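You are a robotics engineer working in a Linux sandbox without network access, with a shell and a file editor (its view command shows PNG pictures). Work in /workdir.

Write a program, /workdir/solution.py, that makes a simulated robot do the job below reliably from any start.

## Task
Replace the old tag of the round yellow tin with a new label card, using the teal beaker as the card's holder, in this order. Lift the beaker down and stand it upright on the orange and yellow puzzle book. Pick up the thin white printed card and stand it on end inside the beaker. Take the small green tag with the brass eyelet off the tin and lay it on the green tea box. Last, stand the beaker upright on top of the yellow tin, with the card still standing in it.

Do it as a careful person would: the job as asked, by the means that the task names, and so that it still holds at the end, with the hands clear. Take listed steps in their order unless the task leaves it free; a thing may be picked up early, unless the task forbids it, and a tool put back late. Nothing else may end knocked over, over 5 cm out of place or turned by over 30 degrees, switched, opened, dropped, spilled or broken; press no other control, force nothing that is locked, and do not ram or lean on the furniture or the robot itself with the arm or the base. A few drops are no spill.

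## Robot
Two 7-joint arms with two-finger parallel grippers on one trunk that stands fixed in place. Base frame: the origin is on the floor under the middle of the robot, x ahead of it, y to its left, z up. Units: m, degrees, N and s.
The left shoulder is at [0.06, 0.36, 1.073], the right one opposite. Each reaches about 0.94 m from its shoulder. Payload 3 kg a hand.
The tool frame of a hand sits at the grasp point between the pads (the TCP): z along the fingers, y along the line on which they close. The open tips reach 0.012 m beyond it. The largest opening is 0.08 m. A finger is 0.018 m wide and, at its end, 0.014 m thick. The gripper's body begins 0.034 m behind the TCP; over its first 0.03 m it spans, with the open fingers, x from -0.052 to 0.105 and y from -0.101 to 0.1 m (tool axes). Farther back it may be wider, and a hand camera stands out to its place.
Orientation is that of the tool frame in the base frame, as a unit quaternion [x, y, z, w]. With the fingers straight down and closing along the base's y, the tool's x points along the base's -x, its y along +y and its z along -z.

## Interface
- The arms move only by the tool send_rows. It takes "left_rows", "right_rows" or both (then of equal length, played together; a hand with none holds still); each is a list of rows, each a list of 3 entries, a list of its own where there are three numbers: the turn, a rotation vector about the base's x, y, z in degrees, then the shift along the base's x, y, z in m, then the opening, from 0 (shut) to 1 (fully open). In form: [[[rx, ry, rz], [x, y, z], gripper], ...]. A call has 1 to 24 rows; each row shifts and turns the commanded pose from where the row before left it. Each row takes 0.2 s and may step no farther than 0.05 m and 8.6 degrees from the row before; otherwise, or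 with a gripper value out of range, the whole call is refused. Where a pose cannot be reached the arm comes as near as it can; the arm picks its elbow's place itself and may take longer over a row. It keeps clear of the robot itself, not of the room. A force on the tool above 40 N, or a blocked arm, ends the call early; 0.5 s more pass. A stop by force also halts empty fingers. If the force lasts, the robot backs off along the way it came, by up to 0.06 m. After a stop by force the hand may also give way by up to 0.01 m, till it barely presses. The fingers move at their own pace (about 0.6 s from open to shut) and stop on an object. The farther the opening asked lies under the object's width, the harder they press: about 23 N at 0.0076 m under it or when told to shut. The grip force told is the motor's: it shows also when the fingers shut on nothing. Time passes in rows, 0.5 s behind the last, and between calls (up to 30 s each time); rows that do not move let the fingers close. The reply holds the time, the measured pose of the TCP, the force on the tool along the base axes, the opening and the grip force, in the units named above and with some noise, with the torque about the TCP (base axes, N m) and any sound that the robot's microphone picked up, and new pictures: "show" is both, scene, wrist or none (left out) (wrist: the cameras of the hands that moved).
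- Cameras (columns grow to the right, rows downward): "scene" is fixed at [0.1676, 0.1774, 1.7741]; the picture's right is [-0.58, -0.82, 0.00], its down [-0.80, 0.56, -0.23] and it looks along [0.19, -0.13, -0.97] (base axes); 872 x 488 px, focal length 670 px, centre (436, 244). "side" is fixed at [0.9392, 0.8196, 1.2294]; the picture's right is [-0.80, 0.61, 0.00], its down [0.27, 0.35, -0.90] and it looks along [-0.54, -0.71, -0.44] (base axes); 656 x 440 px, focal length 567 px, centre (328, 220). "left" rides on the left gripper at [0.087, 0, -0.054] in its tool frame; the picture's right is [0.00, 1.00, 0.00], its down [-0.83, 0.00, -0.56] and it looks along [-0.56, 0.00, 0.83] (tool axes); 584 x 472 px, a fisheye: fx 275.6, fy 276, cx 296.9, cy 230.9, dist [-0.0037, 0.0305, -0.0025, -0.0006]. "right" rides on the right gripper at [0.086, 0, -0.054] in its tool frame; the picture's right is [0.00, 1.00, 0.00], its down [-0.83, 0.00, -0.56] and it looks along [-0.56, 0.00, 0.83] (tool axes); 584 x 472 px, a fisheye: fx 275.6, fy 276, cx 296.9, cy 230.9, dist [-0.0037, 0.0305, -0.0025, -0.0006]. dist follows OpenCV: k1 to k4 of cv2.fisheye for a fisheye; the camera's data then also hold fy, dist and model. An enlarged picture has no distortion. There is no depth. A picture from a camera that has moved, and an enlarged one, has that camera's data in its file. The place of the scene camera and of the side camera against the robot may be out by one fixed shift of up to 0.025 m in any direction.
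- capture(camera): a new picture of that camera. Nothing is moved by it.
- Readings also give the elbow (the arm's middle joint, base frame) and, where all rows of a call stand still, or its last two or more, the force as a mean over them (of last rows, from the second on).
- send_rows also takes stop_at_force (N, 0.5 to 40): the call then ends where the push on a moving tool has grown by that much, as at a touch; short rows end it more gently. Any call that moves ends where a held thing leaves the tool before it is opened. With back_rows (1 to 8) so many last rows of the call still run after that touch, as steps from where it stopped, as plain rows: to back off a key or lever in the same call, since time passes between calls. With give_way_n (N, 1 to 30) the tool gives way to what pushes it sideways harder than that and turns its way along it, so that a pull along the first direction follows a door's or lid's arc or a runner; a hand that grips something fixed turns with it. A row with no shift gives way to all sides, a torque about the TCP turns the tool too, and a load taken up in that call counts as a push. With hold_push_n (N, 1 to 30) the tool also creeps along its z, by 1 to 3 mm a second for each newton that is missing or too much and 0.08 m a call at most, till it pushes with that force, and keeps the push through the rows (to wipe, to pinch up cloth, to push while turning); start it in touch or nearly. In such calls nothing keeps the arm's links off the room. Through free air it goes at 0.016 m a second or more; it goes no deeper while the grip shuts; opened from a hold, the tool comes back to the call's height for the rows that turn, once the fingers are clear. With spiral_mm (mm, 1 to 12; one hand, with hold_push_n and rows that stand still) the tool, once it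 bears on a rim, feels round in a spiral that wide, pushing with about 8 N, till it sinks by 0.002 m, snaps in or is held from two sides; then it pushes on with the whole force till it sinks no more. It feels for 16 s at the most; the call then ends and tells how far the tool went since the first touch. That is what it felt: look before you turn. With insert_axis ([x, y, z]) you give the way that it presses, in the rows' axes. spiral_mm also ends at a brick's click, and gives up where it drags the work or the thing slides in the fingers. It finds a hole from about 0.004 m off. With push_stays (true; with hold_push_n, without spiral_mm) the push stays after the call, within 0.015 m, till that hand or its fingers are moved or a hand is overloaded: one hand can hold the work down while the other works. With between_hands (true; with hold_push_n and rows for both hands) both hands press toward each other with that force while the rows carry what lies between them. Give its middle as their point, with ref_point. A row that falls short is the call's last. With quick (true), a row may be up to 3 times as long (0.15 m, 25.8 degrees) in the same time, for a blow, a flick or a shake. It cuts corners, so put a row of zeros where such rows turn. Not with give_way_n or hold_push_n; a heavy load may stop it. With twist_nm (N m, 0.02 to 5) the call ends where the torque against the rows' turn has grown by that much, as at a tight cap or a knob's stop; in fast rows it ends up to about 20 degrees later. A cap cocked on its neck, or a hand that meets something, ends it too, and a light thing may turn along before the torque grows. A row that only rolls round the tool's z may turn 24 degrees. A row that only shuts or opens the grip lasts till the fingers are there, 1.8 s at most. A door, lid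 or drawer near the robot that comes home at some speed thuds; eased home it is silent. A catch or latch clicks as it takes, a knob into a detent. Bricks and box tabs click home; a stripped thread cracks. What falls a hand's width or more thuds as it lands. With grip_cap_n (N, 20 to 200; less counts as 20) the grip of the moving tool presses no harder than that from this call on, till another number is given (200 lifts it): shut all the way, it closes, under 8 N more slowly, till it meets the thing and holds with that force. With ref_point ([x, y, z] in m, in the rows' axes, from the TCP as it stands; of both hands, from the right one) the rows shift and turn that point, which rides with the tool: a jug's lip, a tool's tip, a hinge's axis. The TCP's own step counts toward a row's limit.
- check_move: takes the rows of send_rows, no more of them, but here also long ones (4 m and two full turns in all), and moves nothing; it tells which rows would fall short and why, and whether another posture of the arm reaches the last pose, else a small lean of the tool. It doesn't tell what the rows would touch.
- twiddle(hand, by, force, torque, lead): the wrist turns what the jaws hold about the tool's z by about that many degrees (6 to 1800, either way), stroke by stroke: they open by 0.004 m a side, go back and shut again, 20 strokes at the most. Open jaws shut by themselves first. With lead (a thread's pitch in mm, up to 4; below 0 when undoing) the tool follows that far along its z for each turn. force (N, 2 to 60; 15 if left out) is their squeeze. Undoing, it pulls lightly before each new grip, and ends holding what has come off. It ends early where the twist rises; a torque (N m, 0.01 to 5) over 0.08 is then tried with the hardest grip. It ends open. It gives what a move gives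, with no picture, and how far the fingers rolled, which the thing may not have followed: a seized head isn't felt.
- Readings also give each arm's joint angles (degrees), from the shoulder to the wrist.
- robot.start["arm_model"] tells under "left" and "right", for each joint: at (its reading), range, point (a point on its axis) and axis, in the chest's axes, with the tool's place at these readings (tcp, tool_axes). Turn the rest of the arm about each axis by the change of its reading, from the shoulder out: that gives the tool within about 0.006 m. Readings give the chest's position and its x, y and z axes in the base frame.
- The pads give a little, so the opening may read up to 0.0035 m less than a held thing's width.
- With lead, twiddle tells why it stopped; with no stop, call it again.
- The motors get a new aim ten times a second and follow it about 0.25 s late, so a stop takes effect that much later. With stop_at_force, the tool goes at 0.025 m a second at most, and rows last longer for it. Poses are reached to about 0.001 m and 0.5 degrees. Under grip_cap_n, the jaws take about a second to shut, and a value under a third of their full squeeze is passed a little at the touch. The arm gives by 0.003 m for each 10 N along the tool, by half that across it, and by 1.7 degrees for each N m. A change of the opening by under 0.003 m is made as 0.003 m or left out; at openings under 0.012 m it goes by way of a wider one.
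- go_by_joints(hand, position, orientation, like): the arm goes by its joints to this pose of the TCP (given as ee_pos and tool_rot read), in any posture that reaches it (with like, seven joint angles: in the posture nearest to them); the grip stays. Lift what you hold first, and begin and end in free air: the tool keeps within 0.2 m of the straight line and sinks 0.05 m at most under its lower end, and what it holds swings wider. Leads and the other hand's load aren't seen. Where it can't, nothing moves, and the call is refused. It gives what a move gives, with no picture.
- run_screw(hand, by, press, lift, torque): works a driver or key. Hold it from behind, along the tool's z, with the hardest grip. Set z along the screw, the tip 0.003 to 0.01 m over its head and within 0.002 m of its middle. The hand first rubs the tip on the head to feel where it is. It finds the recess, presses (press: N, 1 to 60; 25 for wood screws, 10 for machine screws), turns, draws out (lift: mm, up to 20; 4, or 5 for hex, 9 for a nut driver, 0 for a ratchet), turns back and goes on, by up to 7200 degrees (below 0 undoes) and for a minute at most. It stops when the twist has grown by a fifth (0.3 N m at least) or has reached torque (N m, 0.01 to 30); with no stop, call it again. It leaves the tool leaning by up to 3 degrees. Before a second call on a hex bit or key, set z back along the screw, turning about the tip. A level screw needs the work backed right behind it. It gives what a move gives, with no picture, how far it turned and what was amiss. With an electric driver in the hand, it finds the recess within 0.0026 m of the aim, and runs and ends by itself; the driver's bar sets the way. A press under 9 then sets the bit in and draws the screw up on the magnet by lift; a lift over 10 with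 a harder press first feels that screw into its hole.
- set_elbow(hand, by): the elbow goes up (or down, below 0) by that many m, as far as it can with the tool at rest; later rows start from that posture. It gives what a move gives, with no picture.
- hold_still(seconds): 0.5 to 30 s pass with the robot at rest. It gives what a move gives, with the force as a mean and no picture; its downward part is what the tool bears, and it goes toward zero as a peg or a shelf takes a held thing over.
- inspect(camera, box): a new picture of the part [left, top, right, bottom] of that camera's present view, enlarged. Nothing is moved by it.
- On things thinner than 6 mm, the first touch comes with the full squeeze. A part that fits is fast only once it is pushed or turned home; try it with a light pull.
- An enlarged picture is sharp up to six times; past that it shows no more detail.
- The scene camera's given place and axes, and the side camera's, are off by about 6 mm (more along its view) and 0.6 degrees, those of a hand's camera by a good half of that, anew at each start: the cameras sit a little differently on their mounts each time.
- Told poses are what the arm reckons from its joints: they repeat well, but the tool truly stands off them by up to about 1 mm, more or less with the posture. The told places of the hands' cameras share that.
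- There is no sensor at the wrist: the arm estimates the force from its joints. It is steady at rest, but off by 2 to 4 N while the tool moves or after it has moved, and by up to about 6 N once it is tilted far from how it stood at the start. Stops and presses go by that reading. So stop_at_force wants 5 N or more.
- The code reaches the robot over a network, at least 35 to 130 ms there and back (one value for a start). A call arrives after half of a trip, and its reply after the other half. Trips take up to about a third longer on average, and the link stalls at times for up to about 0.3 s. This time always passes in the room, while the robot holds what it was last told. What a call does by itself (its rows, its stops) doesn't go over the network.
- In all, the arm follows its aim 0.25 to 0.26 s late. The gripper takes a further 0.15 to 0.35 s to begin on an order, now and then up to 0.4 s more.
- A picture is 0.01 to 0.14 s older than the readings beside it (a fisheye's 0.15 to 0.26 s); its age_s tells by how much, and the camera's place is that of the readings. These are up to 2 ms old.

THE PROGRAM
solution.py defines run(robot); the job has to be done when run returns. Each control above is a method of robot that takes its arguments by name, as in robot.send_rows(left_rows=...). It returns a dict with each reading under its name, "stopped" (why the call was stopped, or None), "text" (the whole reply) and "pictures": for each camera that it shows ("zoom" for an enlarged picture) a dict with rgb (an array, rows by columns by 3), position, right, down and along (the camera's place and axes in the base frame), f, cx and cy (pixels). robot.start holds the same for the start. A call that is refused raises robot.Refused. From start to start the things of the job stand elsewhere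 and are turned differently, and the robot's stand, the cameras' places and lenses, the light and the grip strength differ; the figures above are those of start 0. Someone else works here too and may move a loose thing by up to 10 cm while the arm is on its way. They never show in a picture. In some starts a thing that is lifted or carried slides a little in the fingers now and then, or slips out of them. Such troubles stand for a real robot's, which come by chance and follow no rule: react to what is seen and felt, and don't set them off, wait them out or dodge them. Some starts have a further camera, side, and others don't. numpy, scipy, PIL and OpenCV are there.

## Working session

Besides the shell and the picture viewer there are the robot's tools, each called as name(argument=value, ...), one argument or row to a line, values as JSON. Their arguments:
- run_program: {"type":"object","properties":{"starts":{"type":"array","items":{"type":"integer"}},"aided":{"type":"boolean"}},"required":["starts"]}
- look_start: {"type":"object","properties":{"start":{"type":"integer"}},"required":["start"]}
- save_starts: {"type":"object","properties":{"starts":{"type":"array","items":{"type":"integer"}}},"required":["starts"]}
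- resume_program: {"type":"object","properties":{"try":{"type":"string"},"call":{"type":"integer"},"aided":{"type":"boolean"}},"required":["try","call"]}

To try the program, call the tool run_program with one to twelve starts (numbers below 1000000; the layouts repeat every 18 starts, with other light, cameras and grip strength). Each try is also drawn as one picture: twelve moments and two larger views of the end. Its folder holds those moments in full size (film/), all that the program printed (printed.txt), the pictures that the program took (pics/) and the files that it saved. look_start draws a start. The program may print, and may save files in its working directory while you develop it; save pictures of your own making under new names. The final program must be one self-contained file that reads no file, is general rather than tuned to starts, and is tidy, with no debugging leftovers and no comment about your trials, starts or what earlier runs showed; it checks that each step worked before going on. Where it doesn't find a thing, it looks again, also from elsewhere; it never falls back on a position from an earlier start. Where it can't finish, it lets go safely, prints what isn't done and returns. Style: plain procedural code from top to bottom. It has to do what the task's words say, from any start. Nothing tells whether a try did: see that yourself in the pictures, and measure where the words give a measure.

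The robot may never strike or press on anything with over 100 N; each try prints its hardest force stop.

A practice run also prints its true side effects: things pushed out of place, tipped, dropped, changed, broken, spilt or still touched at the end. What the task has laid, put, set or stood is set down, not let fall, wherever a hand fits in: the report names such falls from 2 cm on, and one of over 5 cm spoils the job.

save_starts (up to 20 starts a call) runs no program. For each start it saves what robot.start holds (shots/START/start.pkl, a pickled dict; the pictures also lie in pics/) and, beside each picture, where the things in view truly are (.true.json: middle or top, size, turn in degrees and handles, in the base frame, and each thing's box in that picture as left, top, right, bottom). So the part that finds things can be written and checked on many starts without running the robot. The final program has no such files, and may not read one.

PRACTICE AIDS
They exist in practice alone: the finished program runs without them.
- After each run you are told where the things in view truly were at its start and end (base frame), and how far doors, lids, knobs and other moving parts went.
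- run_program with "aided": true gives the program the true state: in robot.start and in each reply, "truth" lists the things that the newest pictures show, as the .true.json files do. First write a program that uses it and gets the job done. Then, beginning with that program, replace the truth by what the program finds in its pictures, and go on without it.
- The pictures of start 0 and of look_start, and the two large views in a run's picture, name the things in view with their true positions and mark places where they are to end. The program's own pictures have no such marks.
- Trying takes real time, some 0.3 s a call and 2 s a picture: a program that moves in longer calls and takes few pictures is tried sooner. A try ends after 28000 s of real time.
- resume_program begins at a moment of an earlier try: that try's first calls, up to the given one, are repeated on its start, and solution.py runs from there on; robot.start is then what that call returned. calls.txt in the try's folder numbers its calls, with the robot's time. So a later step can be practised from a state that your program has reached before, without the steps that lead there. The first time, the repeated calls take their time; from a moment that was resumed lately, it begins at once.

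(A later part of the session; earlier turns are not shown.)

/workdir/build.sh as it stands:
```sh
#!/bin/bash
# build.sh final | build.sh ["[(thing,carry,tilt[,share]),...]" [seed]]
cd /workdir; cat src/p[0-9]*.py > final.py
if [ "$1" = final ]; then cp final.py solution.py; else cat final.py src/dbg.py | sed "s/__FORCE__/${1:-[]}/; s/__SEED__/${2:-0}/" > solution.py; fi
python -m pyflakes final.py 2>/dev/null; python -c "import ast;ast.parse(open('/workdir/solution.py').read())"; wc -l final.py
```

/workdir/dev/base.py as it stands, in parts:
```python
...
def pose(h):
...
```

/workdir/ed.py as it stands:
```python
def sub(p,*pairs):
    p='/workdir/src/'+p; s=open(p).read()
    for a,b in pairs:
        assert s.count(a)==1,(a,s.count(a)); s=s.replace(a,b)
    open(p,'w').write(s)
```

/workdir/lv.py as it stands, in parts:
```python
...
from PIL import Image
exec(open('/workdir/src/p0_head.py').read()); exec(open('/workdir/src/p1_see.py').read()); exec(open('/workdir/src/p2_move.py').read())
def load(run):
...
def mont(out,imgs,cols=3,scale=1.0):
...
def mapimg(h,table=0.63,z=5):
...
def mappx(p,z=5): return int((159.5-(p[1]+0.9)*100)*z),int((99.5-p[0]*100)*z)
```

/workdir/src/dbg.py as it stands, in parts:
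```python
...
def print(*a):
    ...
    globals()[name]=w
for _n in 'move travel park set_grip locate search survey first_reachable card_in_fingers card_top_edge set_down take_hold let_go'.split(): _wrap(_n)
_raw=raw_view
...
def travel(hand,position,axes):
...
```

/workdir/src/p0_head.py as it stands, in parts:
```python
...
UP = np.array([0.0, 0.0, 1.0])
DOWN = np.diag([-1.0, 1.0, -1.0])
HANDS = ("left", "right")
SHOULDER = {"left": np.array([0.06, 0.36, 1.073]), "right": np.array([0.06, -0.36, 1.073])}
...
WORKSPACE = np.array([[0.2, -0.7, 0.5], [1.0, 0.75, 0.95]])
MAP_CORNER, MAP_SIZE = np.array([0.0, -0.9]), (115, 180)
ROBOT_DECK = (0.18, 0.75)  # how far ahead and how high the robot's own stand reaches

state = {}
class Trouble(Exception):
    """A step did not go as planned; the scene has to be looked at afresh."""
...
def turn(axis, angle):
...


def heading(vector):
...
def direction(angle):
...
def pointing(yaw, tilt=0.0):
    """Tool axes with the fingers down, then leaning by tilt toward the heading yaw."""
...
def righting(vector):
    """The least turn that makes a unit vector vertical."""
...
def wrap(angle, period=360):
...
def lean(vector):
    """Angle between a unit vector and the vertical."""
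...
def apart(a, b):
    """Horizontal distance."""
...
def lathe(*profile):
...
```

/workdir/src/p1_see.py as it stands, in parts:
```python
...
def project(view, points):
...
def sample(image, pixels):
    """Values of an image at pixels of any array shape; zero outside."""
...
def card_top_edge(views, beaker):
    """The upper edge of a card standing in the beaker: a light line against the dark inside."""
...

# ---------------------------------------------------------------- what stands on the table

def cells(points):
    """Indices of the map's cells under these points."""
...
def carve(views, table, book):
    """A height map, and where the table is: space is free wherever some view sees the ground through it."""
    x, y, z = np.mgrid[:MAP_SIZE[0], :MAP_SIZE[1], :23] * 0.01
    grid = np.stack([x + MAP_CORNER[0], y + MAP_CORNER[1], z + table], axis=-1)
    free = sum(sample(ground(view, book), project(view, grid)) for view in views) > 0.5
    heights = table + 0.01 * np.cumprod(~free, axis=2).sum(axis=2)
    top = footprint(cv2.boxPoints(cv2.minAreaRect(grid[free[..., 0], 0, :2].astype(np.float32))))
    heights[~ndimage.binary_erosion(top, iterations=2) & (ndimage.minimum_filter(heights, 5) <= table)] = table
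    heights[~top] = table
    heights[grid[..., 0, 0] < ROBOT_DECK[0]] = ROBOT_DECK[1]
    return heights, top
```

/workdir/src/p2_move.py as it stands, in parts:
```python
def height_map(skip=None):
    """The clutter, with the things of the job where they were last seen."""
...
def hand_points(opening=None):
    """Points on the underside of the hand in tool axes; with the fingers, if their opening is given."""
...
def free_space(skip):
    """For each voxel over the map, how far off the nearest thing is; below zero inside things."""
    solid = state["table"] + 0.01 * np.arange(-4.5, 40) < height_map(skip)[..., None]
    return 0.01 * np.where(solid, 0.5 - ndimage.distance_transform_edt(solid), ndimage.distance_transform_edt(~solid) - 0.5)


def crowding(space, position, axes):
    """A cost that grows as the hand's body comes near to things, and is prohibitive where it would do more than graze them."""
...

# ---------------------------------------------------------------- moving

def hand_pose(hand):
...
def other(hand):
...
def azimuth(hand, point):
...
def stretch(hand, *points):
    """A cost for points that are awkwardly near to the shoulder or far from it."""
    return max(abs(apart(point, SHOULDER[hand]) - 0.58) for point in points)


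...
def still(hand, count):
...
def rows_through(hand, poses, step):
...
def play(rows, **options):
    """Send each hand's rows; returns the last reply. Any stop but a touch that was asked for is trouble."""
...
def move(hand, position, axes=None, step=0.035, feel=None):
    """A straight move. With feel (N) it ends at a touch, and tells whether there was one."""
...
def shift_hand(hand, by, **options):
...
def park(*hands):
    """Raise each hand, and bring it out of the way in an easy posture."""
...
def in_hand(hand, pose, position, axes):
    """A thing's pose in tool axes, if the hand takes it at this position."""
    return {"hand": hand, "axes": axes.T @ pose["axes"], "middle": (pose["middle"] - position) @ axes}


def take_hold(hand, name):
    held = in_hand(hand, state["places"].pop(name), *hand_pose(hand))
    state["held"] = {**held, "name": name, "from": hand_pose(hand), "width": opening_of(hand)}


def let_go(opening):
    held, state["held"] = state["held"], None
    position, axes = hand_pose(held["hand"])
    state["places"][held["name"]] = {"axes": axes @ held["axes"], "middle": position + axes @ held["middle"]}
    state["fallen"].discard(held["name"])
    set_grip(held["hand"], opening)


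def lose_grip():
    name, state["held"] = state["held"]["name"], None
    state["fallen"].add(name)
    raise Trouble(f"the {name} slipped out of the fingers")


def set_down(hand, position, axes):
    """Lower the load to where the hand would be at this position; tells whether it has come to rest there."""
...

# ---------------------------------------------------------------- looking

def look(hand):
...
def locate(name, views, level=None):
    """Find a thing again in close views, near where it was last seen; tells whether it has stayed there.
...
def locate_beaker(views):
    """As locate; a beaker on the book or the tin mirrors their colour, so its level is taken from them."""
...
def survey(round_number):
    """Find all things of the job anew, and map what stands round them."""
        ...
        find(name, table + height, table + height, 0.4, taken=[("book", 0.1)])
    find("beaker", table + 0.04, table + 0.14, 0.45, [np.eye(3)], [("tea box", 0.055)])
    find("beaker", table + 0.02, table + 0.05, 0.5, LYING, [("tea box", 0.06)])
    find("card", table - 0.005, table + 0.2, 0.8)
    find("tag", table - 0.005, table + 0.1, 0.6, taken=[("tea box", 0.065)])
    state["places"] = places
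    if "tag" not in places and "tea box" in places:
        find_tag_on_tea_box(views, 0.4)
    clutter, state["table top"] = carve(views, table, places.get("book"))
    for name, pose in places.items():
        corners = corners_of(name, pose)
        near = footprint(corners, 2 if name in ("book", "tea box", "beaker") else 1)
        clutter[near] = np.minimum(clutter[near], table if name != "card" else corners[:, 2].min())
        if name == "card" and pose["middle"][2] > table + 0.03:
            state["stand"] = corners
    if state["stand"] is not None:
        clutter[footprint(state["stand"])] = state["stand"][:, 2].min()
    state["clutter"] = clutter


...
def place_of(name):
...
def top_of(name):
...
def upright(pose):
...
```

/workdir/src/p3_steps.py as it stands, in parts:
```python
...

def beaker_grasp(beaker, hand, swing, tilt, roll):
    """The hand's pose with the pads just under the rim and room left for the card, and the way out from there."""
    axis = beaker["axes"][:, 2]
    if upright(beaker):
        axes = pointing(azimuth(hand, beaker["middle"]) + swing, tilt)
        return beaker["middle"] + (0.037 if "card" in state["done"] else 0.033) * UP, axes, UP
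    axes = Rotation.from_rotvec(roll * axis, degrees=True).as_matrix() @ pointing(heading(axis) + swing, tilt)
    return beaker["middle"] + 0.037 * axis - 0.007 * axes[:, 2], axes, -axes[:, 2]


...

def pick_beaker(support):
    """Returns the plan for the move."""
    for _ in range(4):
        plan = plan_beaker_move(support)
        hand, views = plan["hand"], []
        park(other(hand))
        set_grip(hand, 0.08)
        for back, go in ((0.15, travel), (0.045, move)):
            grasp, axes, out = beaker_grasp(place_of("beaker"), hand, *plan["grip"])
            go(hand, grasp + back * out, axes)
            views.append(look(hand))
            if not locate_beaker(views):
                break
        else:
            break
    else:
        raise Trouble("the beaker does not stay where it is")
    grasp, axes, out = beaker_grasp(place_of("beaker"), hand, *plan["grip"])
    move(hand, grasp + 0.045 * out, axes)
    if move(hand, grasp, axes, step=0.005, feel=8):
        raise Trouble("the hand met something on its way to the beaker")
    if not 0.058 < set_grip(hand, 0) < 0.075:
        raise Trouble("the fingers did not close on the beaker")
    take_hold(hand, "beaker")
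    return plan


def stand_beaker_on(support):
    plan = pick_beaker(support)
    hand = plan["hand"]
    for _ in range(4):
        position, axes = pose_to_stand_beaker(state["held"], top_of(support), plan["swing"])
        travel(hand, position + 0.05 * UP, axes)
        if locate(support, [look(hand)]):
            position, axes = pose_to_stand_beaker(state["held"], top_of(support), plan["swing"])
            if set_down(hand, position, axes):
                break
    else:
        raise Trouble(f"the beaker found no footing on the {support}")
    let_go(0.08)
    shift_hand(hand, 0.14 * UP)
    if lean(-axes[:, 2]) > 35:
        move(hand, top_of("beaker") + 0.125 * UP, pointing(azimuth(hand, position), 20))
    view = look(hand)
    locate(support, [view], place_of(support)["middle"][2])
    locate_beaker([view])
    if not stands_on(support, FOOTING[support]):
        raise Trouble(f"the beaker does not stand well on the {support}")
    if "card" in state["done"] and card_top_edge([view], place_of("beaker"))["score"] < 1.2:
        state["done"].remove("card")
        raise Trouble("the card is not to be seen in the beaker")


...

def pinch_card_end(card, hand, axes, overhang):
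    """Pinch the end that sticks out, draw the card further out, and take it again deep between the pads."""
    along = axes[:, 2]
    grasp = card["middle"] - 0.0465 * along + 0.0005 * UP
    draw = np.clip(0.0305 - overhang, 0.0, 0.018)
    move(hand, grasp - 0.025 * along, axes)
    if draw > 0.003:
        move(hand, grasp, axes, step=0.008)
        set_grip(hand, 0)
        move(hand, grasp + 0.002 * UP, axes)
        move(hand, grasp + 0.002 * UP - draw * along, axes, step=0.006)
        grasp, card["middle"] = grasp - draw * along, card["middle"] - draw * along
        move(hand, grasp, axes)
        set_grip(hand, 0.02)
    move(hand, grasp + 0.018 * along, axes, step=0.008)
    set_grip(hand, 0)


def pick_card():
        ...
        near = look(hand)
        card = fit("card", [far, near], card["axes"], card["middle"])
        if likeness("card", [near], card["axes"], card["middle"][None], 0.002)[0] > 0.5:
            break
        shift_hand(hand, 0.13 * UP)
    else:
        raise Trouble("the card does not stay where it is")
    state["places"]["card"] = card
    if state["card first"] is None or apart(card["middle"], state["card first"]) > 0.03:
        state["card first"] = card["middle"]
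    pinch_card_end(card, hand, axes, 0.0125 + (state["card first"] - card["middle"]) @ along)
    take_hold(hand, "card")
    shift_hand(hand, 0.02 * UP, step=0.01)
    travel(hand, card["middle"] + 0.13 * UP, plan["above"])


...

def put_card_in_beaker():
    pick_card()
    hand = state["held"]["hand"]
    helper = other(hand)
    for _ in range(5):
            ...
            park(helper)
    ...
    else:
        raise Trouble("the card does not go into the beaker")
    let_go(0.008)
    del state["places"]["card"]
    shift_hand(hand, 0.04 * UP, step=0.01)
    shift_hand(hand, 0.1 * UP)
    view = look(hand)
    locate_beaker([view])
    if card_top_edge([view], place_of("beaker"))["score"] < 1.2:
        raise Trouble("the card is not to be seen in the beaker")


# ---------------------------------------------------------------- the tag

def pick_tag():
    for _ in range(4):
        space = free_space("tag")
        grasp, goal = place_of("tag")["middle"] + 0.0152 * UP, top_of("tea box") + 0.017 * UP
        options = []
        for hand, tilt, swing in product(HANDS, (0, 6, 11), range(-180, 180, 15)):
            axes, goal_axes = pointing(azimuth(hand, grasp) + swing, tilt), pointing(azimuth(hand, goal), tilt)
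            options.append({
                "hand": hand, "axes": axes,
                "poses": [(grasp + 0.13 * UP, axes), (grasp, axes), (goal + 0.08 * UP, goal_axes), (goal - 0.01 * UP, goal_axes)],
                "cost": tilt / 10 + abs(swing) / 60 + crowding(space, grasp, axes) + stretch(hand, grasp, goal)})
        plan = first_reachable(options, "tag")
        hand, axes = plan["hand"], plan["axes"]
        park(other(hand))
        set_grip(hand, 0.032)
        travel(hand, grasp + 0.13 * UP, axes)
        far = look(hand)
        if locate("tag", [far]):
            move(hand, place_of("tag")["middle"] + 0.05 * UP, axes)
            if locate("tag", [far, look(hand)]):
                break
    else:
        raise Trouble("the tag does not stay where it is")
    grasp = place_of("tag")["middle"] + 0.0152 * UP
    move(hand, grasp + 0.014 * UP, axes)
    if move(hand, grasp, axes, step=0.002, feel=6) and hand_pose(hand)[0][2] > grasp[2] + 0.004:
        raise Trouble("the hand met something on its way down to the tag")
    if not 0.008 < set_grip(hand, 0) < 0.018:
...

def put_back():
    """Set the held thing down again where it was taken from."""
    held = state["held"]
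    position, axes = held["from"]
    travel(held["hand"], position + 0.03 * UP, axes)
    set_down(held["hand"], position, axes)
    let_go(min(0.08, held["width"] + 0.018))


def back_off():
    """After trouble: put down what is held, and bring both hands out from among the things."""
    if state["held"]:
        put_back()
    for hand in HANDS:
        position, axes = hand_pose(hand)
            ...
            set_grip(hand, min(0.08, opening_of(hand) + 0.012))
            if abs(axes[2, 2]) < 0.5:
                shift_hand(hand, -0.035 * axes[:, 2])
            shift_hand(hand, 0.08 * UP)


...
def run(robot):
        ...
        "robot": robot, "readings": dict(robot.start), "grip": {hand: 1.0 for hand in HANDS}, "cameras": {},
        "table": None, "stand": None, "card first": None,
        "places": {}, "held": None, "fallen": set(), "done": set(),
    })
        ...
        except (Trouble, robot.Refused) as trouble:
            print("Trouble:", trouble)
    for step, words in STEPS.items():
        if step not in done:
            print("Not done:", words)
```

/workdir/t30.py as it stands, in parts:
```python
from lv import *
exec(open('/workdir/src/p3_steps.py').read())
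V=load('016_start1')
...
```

View /workdir/v/a.png

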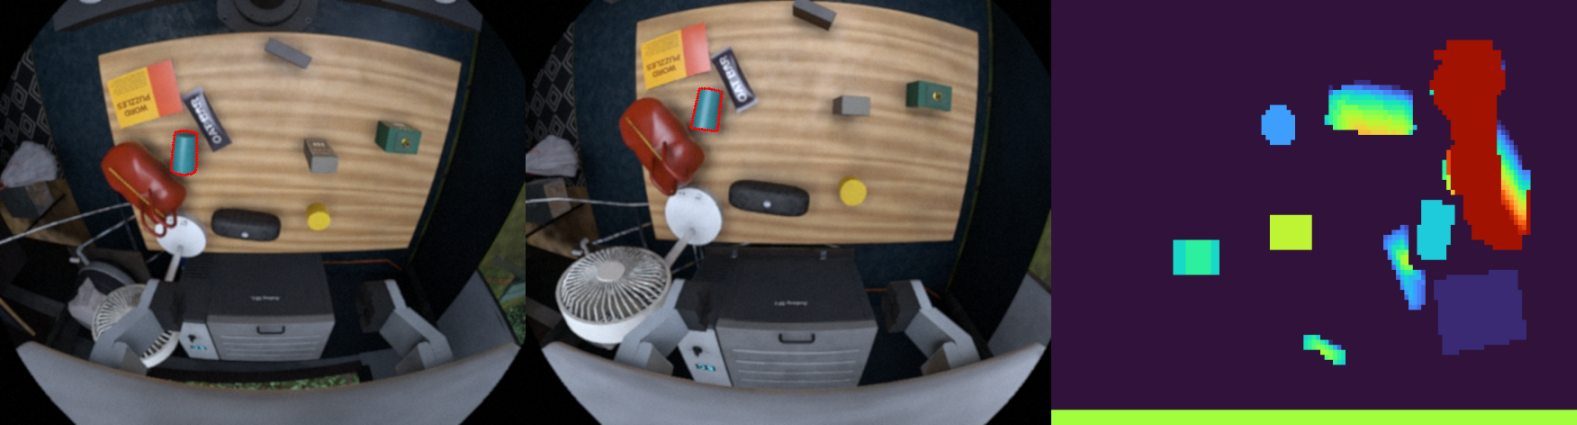

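```bash
cd /workdir && python - <<'E'
from ed import sub
import re
sub('p0_head.py',
('''MAP_CORNER, MAP_SIZE = np.array([0.0, -0.9]), (115, 180)
''','''MAP_CORNER, MAP_SIZE = np.array([0.0, -0.9]), (115, 180)
MAP_GRID = np.dstack([*np.indices(MAP_SIZE) * 0.01, np.zeros(MAP_SIZE)]) + [*MAP_CORNER, 0]
'''))
sub('p1_see.py',
('''    x, y, z = np.mgrid[:MAP_SIZE[0], :MAP_SIZE[1], :23] * 0.01
    grid = np.stack([x + MAP_CORNER[0], y + MAP_CORNER[1], z + table], axis=-1)
''','''    grid = MAP_GRID[:, :, None] + (table + 0.01 * np.arange(23))[:, None] * UP
'''),
('''heights[grid[..., 0, 0] < ROBOT_DECK[0]]''','''heights[MAP_GRID[..., 0] < ROBOT_DECK[0]]'''),
('''# ---------------------------------------------------------------- what stands on the table
''','''def table_edge(view, point, outward):
    """Where the table ends, straight outward from a point near its edge."""
    steps = np.arange(-0.03, 0.2, 0.001)
    across = np.r_[point[:2], state["table"]] + np.linspace(-0.07, 0.07, 29)[:, None] * np.cross(UP, outward)
    wood = sample(view["colours"]["wood"], project(view, across + steps[:, None, None] * outward)).mean(axis=1) > 0.2
    if not wood.any():
        raise Trouble("the table's edge is not to be seen")
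    return point + steps[wood].max() * outward


# ---------------------------------------------------------------- what stands on the table
'''))
sub('p2_move.py',
('''    solid = state["table"] + 0.01 * np.arange(-4.5, 40) < height_map(skip)[..., None]
''','''    heights = height_map(skip)
    heights[~state["table top"] & (heights <= state["table"])] = 0.0
    solid = state["table"] + 0.01 * np.arange(-4.5, 40) < heights[..., None]
'''),
('''# ---------------------------------------------------------------- moving
''','''def clearing(skip, costs):
    """The spot on the table with the most room round it, less a cost for each cell."""
    room = 0.01 * ndimage.distance_transform_edt(state["table top"] & (height_map(skip) <= state["table"]))
    return MAP_GRID[np.unravel_index((room - costs).argmax(), MAP_SIZE)] + state["table"] * UP


def sliding_effort(goal, axes, level):
    """For each cell, how hard it is for a hand with these axes to slide the card from there to the goal."""
    points = np.vstack([hand_points() @ axes.T + 0.012 * UP, lathe((0.025, 0.004), (0.05, 0.004))[::4]])
    heights = ndimage.maximum_filter(np.where(state["table top"], height_map("card"), level + 0.03), 3)
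    toll = 0.01 + 200 * np.maximum(0, heights[cells(MAP_GRID[:, :, None] + points)] - level - points[:, 2]).sum(axis=2)
    effort = np.full(MAP_SIZE, 1e9)
    effort[cells(goal)] = 0
    for _ in range(200):
        effort = np.minimum(effort, ndimage.grey_erosion(effort, structure=-np.hypot(*np.mgrid[-1:2, -1:2])) + toll)
    return effort


def downhill(effort, start):
    """The way from a point to where the effort is zero."""
    way, neighbours = [start], 0.01 * np.mgrid[-1:2, -1:2, :1].reshape(3, -1).T
    while effort[cells(way[-1])] > 0 and len(way) < 200:
        way.append(way[-1] + neighbours[effort[cells(way[-1] + neighbours)].argmin()])
    return way


# ---------------------------------------------------------------- moving
'''),
('''    state["fallen"].discard(held["name"])
''',''),
('''    state["fallen"].add(name)
''',''),
('''    clutter, state["table top"] = carve(views, table, places.get("book"))
''','''    clutter, state["table top"] = carve(views, table, places.get("book"))
    if state["clutter"] is not None:
        clutter = np.where(state["clutter"] > table + 0.02, np.minimum(clutter, state["clutter"]), clutter)
'''),
('''    """A cost for points that are awkwardly near to the shoulder or far from it."""
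    return max(abs(apart(point, SHOULDER[hand]) - 0.58) for point in points)''',
'''    """A cost for points that are awkwardly near to the shoulder or far from it."""
    return np.max([abs(apart(point, SHOULDER[hand]) - 0.58) for point in points], axis=0)'''))

s=open('src/p3_steps.py').read()
a=s.index('def beaker_grasp'); b=s.index('def pick_beaker')
s=s[:a]+'''def beaker_grasp(beaker, hand, swing, tilt, roll=0, along=0.037):
    """The hand's pose with the pads just under the rim and room left for the card, and the way out from there."""
    axis = beaker["axes"][:, 2]
    if upright(beaker):
        axes = pointing(azimuth(hand, beaker["middle"]) + swing, tilt)
        return beaker["middle"] + (0.037 if "card" in state["done"] else 0.033) * UP, axes, UP
    axes = Rotation.from_rotvec(roll * axis, degrees=True).as_matrix() @ pointing(heading(axis) + swing, tilt)
    return beaker["middle"] + along * axis - 0.007 * axes[:, 2], axes, -axes[:, 2]


def pose_to_stand_beaker(held, spot, swing):
    """The hand's pose that has the held beaker upright with its foot on the spot."""
    axis = held["axes"][:, 2]
    axes = pointing(azimuth(held["hand"], spot) + swing, lean(axis * [1, 1, -1]) * -np.sign(axis[0]))
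    axes = righting(axes @ axis) @ axes
    return spot + 0.05 * UP - axes @ held["middle"], axes


def pose_to_lay_beaker(held, spot, swing):
    """The hand's pose that has the held beaker lying on the spot, its mouth turned by swing from the shoulder."""
    axes = held["from"][1]
    axes = turn("z", azimuth(held["hand"], spot) + 180 + swing - heading(axes @ held["axes"][:, 2])) @ axes
    return spot + 0.032 * UP - axes @ held["middle"], axes


def best_beaker_move(ways, pose_at, spots):
    """Each way is a cost, a grip and a swing at the goal; each hand has its spot to bring the beaker to."""
    beaker, space, options = place_of("beaker"), free_space("beaker"), []
    for (cost, grip, swing), hand in product(ways, HANDS):
        grasp, axes, out = beaker_grasp(beaker, hand, *grip)
        goal, goal_axes = pose_at(in_hand(hand, beaker, grasp, axes), spots[hand], swing)
        options.append({
            "hand": hand, "grip": grip, "swing": swing, "spot": spots[hand], "stands": pose_at is pose_to_stand_beaker,
            "poses": [(grasp + 0.15 * out, axes), (grasp, axes), (goal + 0.05 * UP, goal_axes), (goal - 0.01 * UP, goal_axes)],
            "cost": cost + stretch(hand, grasp, goal) + crowding(space, goal, goal_axes)
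            + max(crowding(space, grasp + back * out, axes) for back in (0, 0.03, 0.06))})
    return first_reachable(options, "beaker")


def plan_beaker_move(support):
    """A way to stand the beaker on the support; if it lies where none will do, a way to lay it in the open."""
    spots = dict.fromkeys(HANDS, top_of(support))
    if upright(place_of("beaker")):
        grips = product((0, 30, -30, 60, -60, 90, -90), (20, 30, 8))
        return best_beaker_move([(abs(grip[0]) / 40 + abs(grip[1] - 20) / 10, grip, 0) for grip in grips], pose_to_stand_beaker, spots)
    with suppress(Trouble):
        ways = [(abs(roll) / 25 + abs(aside) / 100 + (45 - abs(tilt)) / 50, (swing, tilt, roll), swing + aside)
                for (swing, tilt), roll, aside in product(((0, -45), (0, -35), (180, 30), (180, 15)), (0, 14, -14), (0, 45, -45, 80, -80))]
        return best_beaker_move(ways, pose_to_stand_beaker, spots)
    grips = product((0, 180), (-35, -20, 0, 20), (0, 12, -12, 22, -22), (0.03, 0.0, -0.03))
    ways = [(abs(grip[2]) / 25 + abs(swing) / 90, grip, swing) for grip, swing in product(grips, (0, 90, -90, 180))]
    return best_beaker_move(ways, pose_to_lay_beaker, {hand: clearing("beaker", 0.2 * stretch(hand, MAP_GRID)) for hand in HANDS})


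'''+s[b:]
open('src/p3_steps.py','w').write(s)
sub('p2_move.py',
('''    return {"hand": hand, "axes": axes.T @ pose["axes"], "middle": (pose["middle"] - position) @ axes}''',
'''    return {"hand": hand, "from": (position, axes), "axes": axes.T @ pose["axes"], "middle": (pose["middle"] - position) @ axes}'''),
('''"name": name, "from": hand_pose(hand), "width"''','''"name": name, "width"'''))
sub('p3_steps.py',
('if not 0.058 < set_grip','if not 0.052 < set_grip'),
('''def stand_beaker_on(support):
    plan = pick_beaker(support)
    hand = plan["hand"]
    for _ in range(4):
        position, axes = pose_to_stand_beaker(state["held"], top_of(support), plan["swing"])
        travel(hand, position + 0.05 * UP, axes)
        if locate(support, [look(hand)]):
''','''def stand_beaker_on(support):
    plan = pick_beaker(support)
    hand = plan["hand"]
    if not plan["stands"]:
        put_down(*pose_to_lay_beaker(state["held"], plan["spot"], plan["swing"]))
        raise Trouble("the beaker had to be laid in the open first")
    for _ in range(4):
        position, axes = pose_to_stand_beaker(state["held"], top_of(support), plan["swing"])
        travel(hand, position + 0.05 * UP, axes)
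        leaning = lean(-axes[:, 2]) > 35  # then the camera cannot see the support
        if leaning or locate(support, [look(hand)]):
'''),
('''    if lean(-axes[:, 2]) > 35:
        move(''','''    if leaning:
        move('''),
('''def pinch_card_end(''','''def slide_card(hand, poses):
    """Press the fingertips on the card at the first of these poses of theirs, and slide it through the others."""
    spot, axes = poses[0]
    travel(hand, spot + 0.03 * UP, axes)
    if not move(hand, spot + 0.004 * UP, axes, step=0.002, feel=5):
        raise Trouble("the fingertips did not meet the card")
    lift = (hand_pose(hand)[0][2] - spot[2]) * UP
    play({hand: still(hand, 4) + rows_through(hand, [(spot + lift, axes) for spot, axes in poses[1:]], 0.015)}, hold_push_n=7)
    state["places"]["card"]["middle"] = np.r_[poses[-1][0][:2], state["table"]]
    shift_hand(hand, 0.05 * UP)


def slide_card_to(hand, goal):
    """Slide the card over the table, round what is in the way."""
    card, space, options = place_of("card"), free_space("card"), []
    for swing in range(-180, 180, 30):
        axes = pointing(azimuth(hand, (goal + card["middle"]) / 2) + swing)
        effort = sliding_effort(goal, axes, card["middle"][2])
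        for offset in product((0, -0.025, 0.025), (0, -0.012, 0.012), [0]):
            spot = card["middle"] + card["axes"] @ offset
            way = [(point, axes) for point in downhill(effort, spot)]
            options.append({
                "hand": hand, "way": way, "poses": [(spot + 0.15 * UP, axes)] + [(point + 0.012 * UP, axes) for point, _ in way[::10]],
                "cost": np.log1p(effort[cells(spot)]) + abs(swing) / 200 + 10 * np.linalg.norm(offset) + crowding(space, spot + 0.012 * UP, axes)})
    set_grip(hand, 0)
    slide_card(hand, first_reachable(options, "card")["way"])


def slide_card_over_edge():
    """A card that lies flat cannot be pinched: slide it till its end sticks out over a side edge of the table."""
    top = state["table top"]
    to_side = 0.01 * np.minimum(top.cumsum(axis=1), top[:, ::-1].cumsum(axis=1)[:, ::-1])
    goal = clearing("card", 2 * abs(to_side - 0.09) + 0.1 * abs(MAP_GRID[..., 0] - 0.45))
    hand, outward = ("left", direction(90)) if goal[1] > 0 else ("right", direction(-90))
    park(other(hand))
    for _ in range(7):
        middle = place_of("card")["middle"]
        travel(hand, middle + 0.15 * UP + 0.03 * direction(azimuth(hand, middle)), pointing(azimuth(hand, middle)))
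        view = look(hand)
        locate("card", [view], state["table"] if apart(middle, goal) < 0.1 else None)
        card = place_of("card")
        if apart(card["middle"], goal) > 0.1:
            slide_card_to(hand, goal)
            continue
        state["perch"] = table_edge(view, card["middle"], outward) - 0.03 * outward
        askew = wrap(heading(card["axes"][:, 0]) - 90, 180)
        if abs(askew) < 8 and (card["middle"] - state["perch"]) @ outward > 0.002:
            return
        set_grip(hand, 0.04)
        slide_card(hand, [(card["middle"], pointing(askew)), (card["middle"], DOWN), (state["perch"] + 0.01 * outward, DOWN)])
    raise Trouble("the card does not slide to the table's edge")


def pinch_card_end('''),
('''    if state["card first"] is None or apart(card["middle"], state["card first"]) > 0.03:
        state["card first"] = card["middle"]
    pinch_card_end(card, hand, axes, 0.0125 + (state["card first"] - card["middle"]) @ along)
''','''    if state["perch"] is None or apart(card["middle"], state["perch"]) > 0.03:
        state["perch"] = card["middle"]
    pinch_card_end(card, hand, axes, 0.0125 + (state["perch"] - card["middle"]) @ along)
'''),
('''def put_card_in_beaker():
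    pick_card()
    hand = state["held"]["hand"]
''','''def lower_card_into_beaker():
    hand = state["held"]["hand"]
'''),
('''        raise Trouble("the card does not go into the beaker")
    let_go(0.008)
''','''        raise Trouble("the card does not go into the beaker")


def pinch_card_in_beaker():
    """A card that has fallen into the beaker is taken by its upper edge, to be stood down properly."""
    hand = min(HANDS, key=lambda hand: stretch(hand, top_of("beaker")))
    yaw = natural = azimuth(hand, top_of("beaker"))
    park(other(hand))
    set_grip(hand, 0.012)
    for height in (0.14, 0.1):
        travel(hand, top_of("beaker") + height * UP, pointing(yaw))
        edge = card_in_beaker(look(hand))
        yaw = natural + wrap(edge["yaw"] - natural, 180)
    grasp = np.r_[edge["middle"][:2], top_of("beaker")[2] - 0.003]
    move(hand, grasp + 0.035 * UP, pointing(yaw))
    move(hand, grasp, step=0.002, feel=5)
    set_grip(hand, 0)
    state["places"]["card"] = {"middle": grasp - 0.04 * UP, "axes": pointing(yaw) @ turn("y", 90) @ turn("x", 90)}
    take_hold(hand, "card")
    shift_hand(hand, 0.012 * UP, step=0.004)
    shift_hand(hand, -0.011 * UP, step=0.002, feel=5)


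def card_in_beaker(view):
    """The upper edge of the card in the beaker."""
    locate_beaker([view])
    edge = card_top_edge([view], place_of("beaker"))
    if edge["score"] < 1.2:
        state["done"].discard("card")
        raise Trouble("the card is not to be seen in the beaker")
    return edge


def put_card_in_beaker():
    if "card" in state["places"]:
        if place_of("card")["middle"][2] < state["table"] + 0.1:
            slide_card_over_edge()
        pick_card()
        lower_card_into_beaker()
    else:
        pinch_card_in_beaker()
    hand = state["held"]["hand"]
    let_go(0.008)
'''),
('''    view = look(hand)
    locate_beaker([view])
    if card_top_edge([view], place_of("beaker"))["score"] < 1.2:
        raise Trouble("the card is not to be seen in the beaker")
''','''    card_in_beaker(look(hand))
'''),
('''    if "card" in state["done"] and card_top_edge([view], place_of("beaker"))["score"] < 1.2:
        state["done"].remove("card")
        raise Trouble("the card is not to be seen in the beaker")
''','''    if "card" in state["done"]:
        card_in_beaker(view)
'''),
('''def put_back():
    """Set the held thing down again where it was taken from."""
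    held = state["held"]
    position, axes = held["from"]
    travel(held["hand"], position + 0.03 * UP, axes)
    set_down(held["hand"], position, axes)
    let_go(min(0.08, held["width"] + 0.018))


''',''),
('''    """After trouble: put down what is held, and bring both hands out from among the things."""
    if state["held"]:
        put_back()
''','''    """After trouble: put back what is held, and bring both hands out from among the things."""
    if state["held"]:
        put_down(*state["held"]["from"])
'''),
('''            if abs(axes[2, 2]) < 0.5:
                shift_hand(hand, -0.035 * axes[:, 2])
            shift_hand(hand, 0.08 * UP)
''','''            back = position - 0.035 * axes[:, 2] * (abs(axes[2, 2]) < 0.5)
            play({hand: rows_through(hand, [(back, axes), (back + 0.08 * UP, axes)], 0.035)})
'''),
('''"table": None, "stand": None, "card first": None,
        "places": {}, "held": None, "fallen": set(), "done": set(),''','''"table": None, "clutter": None, "stand": None, "perch": None,
        "places": {}, "held": None, "done": set(),'''),
('''            print("Trouble:", trouble)
''','''            print("Trouble:", trouble)
    with suppress(Trouble, robot.Refused):
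        back_off()
        park(*HANDS)
'''))
sub('p2_move.py',
('''# ---------------------------------------------------------------- looking
''','''def put_down(position, axes):
    """Put the held thing down with the hand at this pose, or else on whatever is under it, and let go."""
    hand, width, rests = state["held"]["hand"], state["held"]["width"], False
    with suppress(Trouble):
        travel(hand, position + 0.03 * UP, axes)
        rests = set_down(hand, position, axes)
    if state["held"] and not rests:
        with suppress(Trouble):
            move(hand, np.r_[hand_pose(hand)[0][:2], state["table"]], step=0.004, feel=6)
    if state["held"]:
        let_go(min(0.08, width + 0.02))


# ---------------------------------------------------------------- looking
'''))
sub('dbg.py',('set_down take_hold','set_down table_edge clearing take_hold'))
E
./build.sh; cat > t31.py <<'E'
exec(open('/workdir/lv.py').read()); exec(open('/workdir/src/p3_steps.py').read())
import time
def resurvey(V,idx):
    global survey_views
    survey_views=lambda r:[dict(V[i]) for i in idx]
    survey(0)
def init(): state.update(readings={},held=None,done=set(),clutter=None,stand=None,grip={'left':1,'right':1})
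V=load('016_start1'); init(); S=[i for i,v in enumerate(V) if 'survey' in v]
resurvey(V,range(6)); m0=mapimg(height_map()); resurvey(V,range(S[1]-6,S[1])); m1=mapimg(height_map())
def first_reachable(o,w):
    o=sorted(o,key=lambda x:x['cost'])
    for x in o[:30:4]: print(round(x['cost'],1),x['hand'],x.get('grip'),x.get('swing'),x.get('spot'))
    if o[0]['cost']>25 or o[0].get('stands'): raise Trouble()
    return o[0]
t=time.time(); plan_beaker_move('tin'); print(time.time()-t)
init(); resurvey(V,range(6)); state['places']['beaker']['middle']=np.array([.373,-.324,.688]); im=mapimg(height_map('card'))
top = state["table top"]
to_side = 0.01 * np.minimum(top.cumsum(axis=1), top[:, ::-1].cumsum(axis=1)[:, ::-1])
goal = clearing("card", 2 * abs(to_side - 0.09) + 0.1 * abs(MAP_GRID[..., 0] - 0.45)); print(goal)
set_grip=lambda *a:0
def slide_card(h,way):
    for p,a in way: cv2.circle(im,mappx(p),2,(255,255,255),-1)
    print('yaw',heading(-way[0][1][:,0]))
for p in ([.47,0.0,.63],[.36,-.17,.63],[.53,-.22,.63],[.38,-.25,.639]):
    state['places']['card']={'middle':np.array(p),'axes':turn('z',30)}; t=time.time(); slide_card_to('left',goal); print(time.time()-t)
mont('v/a.png',[m0,m1,im],3,0.8)
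E
python t31.py
```

```text
1333 final.py
362.9 left (180, 15, -14) 135 [0.74349994 0.1521256  0.67930596]
363.3 left (180, 15, -14) 260 [0.74349994 0.1521256  0.67930596]
364.8 right (180, 15, -14) 135 [0.74349994 0.1521256  0.67930596]
510.6 left (180, 30, -14) 135 [0.74349994 0.1521256  0.67930596]
511.0 left (180, 30, -14) 260 [0.74349994 0.1521256  0.67930596]
517.9 left (0, -35, -14) 0 [0.74349994 0.1521256  0.67930596]
518.4 right (0, -35, -14) -45 [0.74349994 0.1521256  0.67930596]
520.8 right (0, -35, -14) 80 [0.74349994 0.1521256  0.67930596]
5.2 left (180, -20, 12, -0.03) 0 [0.69       0.37       0.62930332]
7.2 left (180, -20, 12, -0.03) 180 [0.69       0.37       0.62930332]
7.8 left (180, 0, -12, -0.03) 0 [0.69       0.37       0.62930332]
8.5 right (180, -20, 0, -0.03) 0 [0.38       0.2        0.62930332]
8.8 left (0, 0, -12, -0.03) -90 [0.69       0.37       0.62930332]
9.3 left (180, -20, 0, -0.03) 180 [0.69       0.37       0.62930332]
9.8 left (180, 0, -12, -0.03) 180 [0.69       0.37       0.62930332]
10.6 right (180, 0, -12, -0.03) 90 [0.38       0.2        0.62930332]
1.532301664352417
[0.38       0.46       0.62930332]
8.1 left None None None
8.9 left None None None
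9.6 left None None None
10.2 left None None None
10.6 left None None None
10.9 left None None None
11.3 left None None None
12.9 left None None None
yaw 10.395911849170577
3.093395948410034
9.5 left None None None
12.7 left None None None
13.3 left None None None
14.3 left None None None
16.0 left None None None
16.4 left None None None
16.9 left None None None
17.9 left None None None
yaw -4.743180158303602
3.0175652503967285
15.4 left None None None
20.0 left None None None
22.2 left None None None
28.3 left None None None
35.2 left None None None
160.0 left None None None
167.5 left None None None
175.7 left None None None
yaw -61.28265368163967
3.1144001483917236
12.0 left None None None
20.0 left None None None
28.4 left None None None
149.5 left None None None
160.3 left None None None
167.3 left None None None
178.3 left None None None
183.2 left None None None
yaw -98.55046529615771
2.9357903003692627
```

View /workdir/v/a.png

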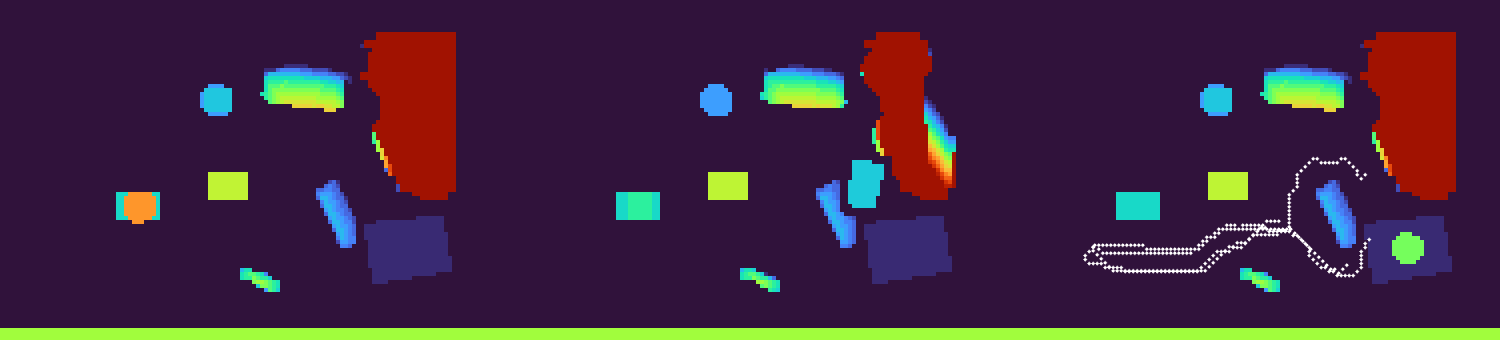

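```bash
cd /workdir && python - <<'E'
from ed import sub
sub('p2_move.py',
('''def clearing(skip, costs):
    """The spot on the table with the most room round it, less a cost for each cell."""
    room = 0.01 * ndimage.distance_transform_edt(state["table top"] & (height_map(skip) <= state["table"]))
    return MAP_GRID[np.unravel_index((room - costs).argmax(), MAP_SIZE)] + state["table"] * UP
''','''def clearing(skip, inset, costs):
    """The spot at least so far inside the table's edge that has the most room, less a cost for each cell."""
    top = state["table top"]
    room = 0.01 * ndimage.distance_transform_edt(~top | (height_map(skip) <= state["table"]))
    worth = np.where(0.01 * ndimage.distance_transform_edt(top) >= inset, np.minimum(room, 0.14) - costs, -np.inf)
    return MAP_GRID[np.unravel_index(worth.argmax(), MAP_SIZE)] + state["table"] * UP
'''))
sub('p3_steps.py',
('clearing("beaker", 0.2 * stretch(hand, MAP_GRID))','clearing("beaker", 0.15, 0.2 * stretch(hand, MAP_GRID))'),
('clearing("card", 2 * abs(to_side - 0.09) + 0.1 * abs(MAP_GRID[..., 0] - 0.45))','clearing("card", 0.08, 2 * abs(to_side - 0.09) + 0.2 * MAP_GRID[..., 0])'))
s=open('t31.py').read().replace('clearing("card", 2 * abs(to_side - 0.09) + 0.1 * abs(MAP_GRID[..., 0] - 0.45))','clearing("card", 0.08, 2 * abs(to_side - 0.09) + 0.2 * MAP_GRID[..., 0])').replace('o[:30:4]','o[:1]'); open('t31.py','w').write(s)
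E
python t31.py; ./build.sh "[('card',1,0)]" 1
```

```text
362.9 left (180, 15, -14) 135 [0.74349994 0.1521256  0.67930596]
5.2 left (180, -20, 12, -0.03) 0 [0.65       0.36       0.62930332]
1.5516817569732666
[0.32       0.46       0.62930332]
8.1 left None None None
yaw 8.790773865777208
3.05502986907959
9.8 left None None None
yaw -7.5191138204763215
2.886021852493286
15.5 left None None None
yaw -63.3262896871152
3.0885095596313477
13.0 left None None None
yaw -101.32550047917033
2.9155867099761963
1335 final.py
```

run_program(
  starts=[0,1,2,8],
  aided=true,
)

```text
start 0: the program ran to its end; ended at 488 s after 186 calls; force stops 0; side effects: none; picture: runs/017_start0/film.png
truly, at the start (base frame, m): picnic beaker middle [0.48, 0.445, 0.755], turned -90.0 degrees; puzzle book middle [0.373, -0.224, 0.634], turned -82.0 degrees; code card middle [0.53, 0.225, 0.76], turned -90.0 degrees; tarp tab with an open eyelet middle [0.745, 0.251, 0.687], turned -90.0 degrees; tea box middle [0.48, 0.445, 0.667], turned -90.0 degrees; mint tin middle [0.745, 0.251, 0.655], turned -90.0 degrees; fan rotor middle [0.821, -0.219, 0.996], turned to 0.0 degrees (shut 0.0, open 360.0); cordless fan middle [0.822, -0.214, 0.867], turned -98.0 degrees; speaker key middle [0.762, 0.034, 0.716], slid to -0.0 (shut 0.0, open 0.003)
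truly, at the end (base frame, m): picnic beaker middle [0.373, -0.226, 0.688], turned -164.0 degrees; puzzle book middle [0.373, -0.224, 0.634], turned -82.0 degrees; code card middle [0.421, 0.129, 0.672], turned -41.0 degrees; tarp tab with an open eyelet middle [0.745, 0.251, 0.687], turned -90.0 degrees; tea box middle [0.48, 0.445, 0.667], turned -90.0 degrees; mint tin middle [0.745, 0.251, 0.655], turned -90.0 degrees
truly, parts that move: fan rotor turns from 0 (shut) to 360 (open) degrees: 0 at the start, 0 to 0 on the way, 0 at the end; speaker key slides from 0 (shut) to 3 (open) mm: -0 at the start, -0 to -0 on the way, -0 at the end; fan speed key slides from 0 (shut) to 3 (open) mm: -0 at the start, -0 to -0 on the way, -0 at the end
Trouble: the card slipped out of the fingers
Trouble: the card is not to be seen in the beaker
Trouble: the card is not to be seen in the beaker
Trouble: the card is not to be seen in the beaker
Trouble: the card is not to be seen in the beaker
Trouble: the card is not to be seen in the beaker
Trouble: the card is not to be seen in the beaker
Trouble: the card is not to be seen in the beaker
Trouble: the card is not to be seen in the beaker
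Not done: stand the card in the beaker
Not done: lay the tag on the tea box
Not done: stand the beaker on the tin

start 1: the program ran to its end; ended at 501 s after 186 calls; force stops 0; side effects: none; picture: runs/017_start1/film.png
truly, at the start (base frame, m): picnic beaker middle [0.48, 0.345, 0.755], turned -90.0 degrees; puzzle book middle [0.373, -0.324, 0.634], turned -82.0 degrees; code card middle [0.53, 0.125, 0.76], turned -90.0 degrees; tarp tab with an open eyelet middle [0.745, 0.151, 0.687], turned -90.0 degrees; tea box middle [0.48, 0.345, 0.667], turned -90.0 degrees; mint tin middle [0.745, 0.151, 0.655], turned -90.0 degrees; speaker key middle [0.762, -0.065, 0.716], slid to -0.0 (shut 0.0, open 0.003); fan rotor middle [0.821, -0.319, 0.996], turned to 0.0 degrees (shut 0.0, open 360.0); candles box middle [0.53, 0.125, 0.695], turned -90.0 degrees; cordless fan middle [0.822, -0.313, 0.867], turned -98.0 degrees; portable speaker middle [0.762, -0.065, 0.672], turned -98.0 degrees; snack packet middle [0.456, -0.155, 0.64], turned -65.0 degrees; low bamboo table middle [0.58, 0.045, 0.316], turned -90.0 degrees; fan speed key middle [0.764, -0.26, 0.667], slid to -0.0 (shut 0.0, open 0.003)
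truly, at the end (base frame, m): picnic beaker middle [0.374, -0.326, 0.688], turned -153.0 degrees; puzzle book middle [0.373, -0.324, 0.634], turned -82.0 degrees; code card middle [0.362, -0.29, 0.68], turned -62.0 degrees; tarp tab with an open eyelet middle [0.745, 0.151, 0.687], turned -90.0 degrees; tea box middle [0.48, 0.345, 0.667], turned -90.0 degrees; mint tin middle [0.745, 0.151, 0.655], turned -90.0 degrees
truly, parts that move: speaker key slides from 0 (shut) to 3 (open) mm: -0 at the start, -0 to -0 on the way, -0 at the end; fan rotor turns from 0 (shut) to 360 (open) degrees: 0 at the start, 0 to 0 on the way, 0 at the end; fan speed key slides from 0 (shut) to 3 (open) mm: -0 at the start, -0 to -0 on the way, -0 at the end
Trouble: the card slipped out of the fingers
Trouble: the card is not to be seen in the beaker
Trouble: the card is not to be seen in the beaker
Trouble: the card is not to be seen in the beaker
Trouble: the card is not to be seen in the beaker
Trouble: the card is not to be seen in the beaker
Trouble: the card is not to be seen in the beaker
Trouble: the card is not to be seen in the beaker
Trouble: the card is not to be seen in the beaker
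Not done: stand the card in the beaker
Not done: lay the tag on the tea box
Not done: stand the beaker on the tin

start 2: the program ran to its end; ended at 680 s after 272 calls; force stops 1, the hardest at 40 N; side effects: code card on the floor; card box was pushed out of place; code card was dropped, not set down; picture: runs/017_start2/film.png
truly, at the start (base frame, m): picnic beaker middle [0.48, 0.345, 0.755], turned -90.0 degrees; puzzle book middle [0.373, -0.324, 0.634], turned -82.0 degrees; code card middle [0.53, 0.125, 0.76], turned -90.0 degrees; tarp tab with an open eyelet middle [0.745, 0.151, 0.687], turned -90.0 degrees; tea box middle [0.48, 0.345, 0.667], turned -90.0 degrees; mint tin middle [0.745, 0.151, 0.655], turned -90.0 degrees; fan rotor middle [0.821, -0.319, 0.996], turned to 0.0 degrees (shut 0.0, open 360.0); cordless fan middle [0.822, -0.314, 0.867], turned -98.0 degrees; speaker key middle [0.762, -0.066, 0.716], slid to -0.0 (shut 0.0, open 0.003); candles box middle [0.53, 0.125, 0.695], turned -90.0 degrees
truly, at the end (base frame, m): picnic beaker middle [0.373, -0.326, 0.688], turned -153.0 degrees; puzzle book middle [0.372, -0.324, 0.634], turned -82.0 degrees; code card middle [0.335, 0.525, 0.003], turned -107.0 degrees; tarp tab with an open eyelet middle [0.745, 0.151, 0.687], turned -90.0 degrees; tea box middle [0.48, 0.345, 0.667], turned -90.0 degrees; mint tin middle [0.745, 0.151, 0.655], turned -90.0 degrees
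truly, parts that move: fan rotor turns from 0 (shut) to 360 (open) degrees: 0 at the start, 0 to 0 on the way, 0 at the end; speaker key slides from 0 (shut) to 3 (open) mm: -0 at the start, -0 to -0 on the way, -0 at the end; fan speed key slides from 0 (shut) to 3 (open) mm: -0 at the start, -0 to -0 on the way, -0 at the end
Trouble: the card slipped out of the fingers
Trouble: stopped in row 13 (right hand): the arm was blocked; the commanded pose is now the measured one
Trouble: the card is not where it was
Trouble: the card is not where it was
Trouble: the card is not where it was
Trouble: stopped in row 17 (left hand): the arm was blocked (hand on something outside); the commanded pose is now the measured one
Trouble: no hand can get at the card
Trouble: the right hand cannot reach [ 0.105 -0.355  0.909]
Trouble: the card is not to be seen in the beaker
Not done: stand the card in the beaker
Not done: lay the tag on the tea box
Not done: stand the beaker on the tin

start 8: the program ran to its end; ended at 628 s after 258 calls; force stops 6, the hardest at 40 N; side effects: none; picture: runs/017_start8/film.png
truly, at the start (base frame, m): picnic beaker middle [0.53, 0.295, 0.755], turned -90.0 degrees; puzzle book middle [0.423, -0.374, 0.634], turned -82.0 degrees; code card middle [0.58, 0.075, 0.76], turned -90.0 degrees; tarp tab with an open eyelet middle [0.795, 0.101, 0.687], turned -90.0 degrees; tea box middle [0.53, 0.295, 0.667], turned -90.0 degrees; mint tin middle [0.795, 0.101, 0.655], turned -90.0 degrees; fan rotor middle [0.871, -0.369, 0.996], turned to 0.0 degrees (shut 0.0, open 360.0); cordless fan middle [0.872, -0.363, 0.867], turned -98.0 degrees; speaker key middle [0.812, -0.115, 0.716], slid to -0.0 (shut 0.0, open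 0.003); snack packet middle [0.506, -0.205, 0.64], turned -65.0 degrees; candles box middle [0.58, 0.075, 0.695], turned -90.0 degrees; leather handbag middle [0.662, -0.392, 0.717], turned -140.0 degrees; portable speaker middle [0.812, -0.115, 0.672], turned -98.0 degrees
truly, at the end (base frame, m): picnic beaker middle [0.422, -0.373, 0.688], turned -146.0 degrees; puzzle book middle [0.423, -0.374, 0.634], turned -82.0 degrees; code card middle [0.414, 0.458, 0.63], turned -86.0 degrees; tarp tab with an open eyelet middle [0.795, 0.101, 0.687], turned -90.0 degrees; tea box middle [0.53, 0.295, 0.667], turned -90.0 degrees; mint tin middle [0.795, 0.101, 0.655], turned -90.0 degrees
truly, parts that move: fan rotor turns from 0 (shut) to 360 (open) degrees: 0 at the start, 0 to 0 on the way, 0 at the end; speaker key slides from 0 (shut) to 3 (open) mm: -0 at the start, -0 to -0 on the way, -0 at the end; fan speed key slides from 0 (shut) to 3 (open) mm: -0 at the start, -0 to -0 on the way, -0 at the end
Trouble: the card slipped out of the fingers
Trouble: the card is not where it was
Trouble: no hand can get at the card
Trouble: stopped in row 7 (left hand): the force on the tool passed its limit at 40 N (the readings are from after the stop); the commanded pose is now the measured one
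Trouble: stopped in row 6 (left hand): the force on the tool passed its limit at 40 N (the readings are from after the stop); the commanded pose is now the measured one
Trouble: stopped in row 7 (left hand): the force on the tool passed its limit at 40 N (the readings are from after the stop); the commanded pose is now the measured one
Trouble: stopped in row 6 (left hand): the force on the tool passed its limit at 40 N (the readings are from after the stop); the commanded pose is now the measured one
Trouble: stopped in row 6 (left hand): the force on the tool passed its limit at 40 N (the readings are from after the stop); the commanded pose is now the measured one
Trouble: stopped in row 7 (left hand): the force on the tool passed its limit at 40 N (the readings are from after the stop); the commanded pose is now the measured one
Not done: stand the card in the beaker
Not done: lay the tag on the tea box
Not done: stand the beaker on the tin
```

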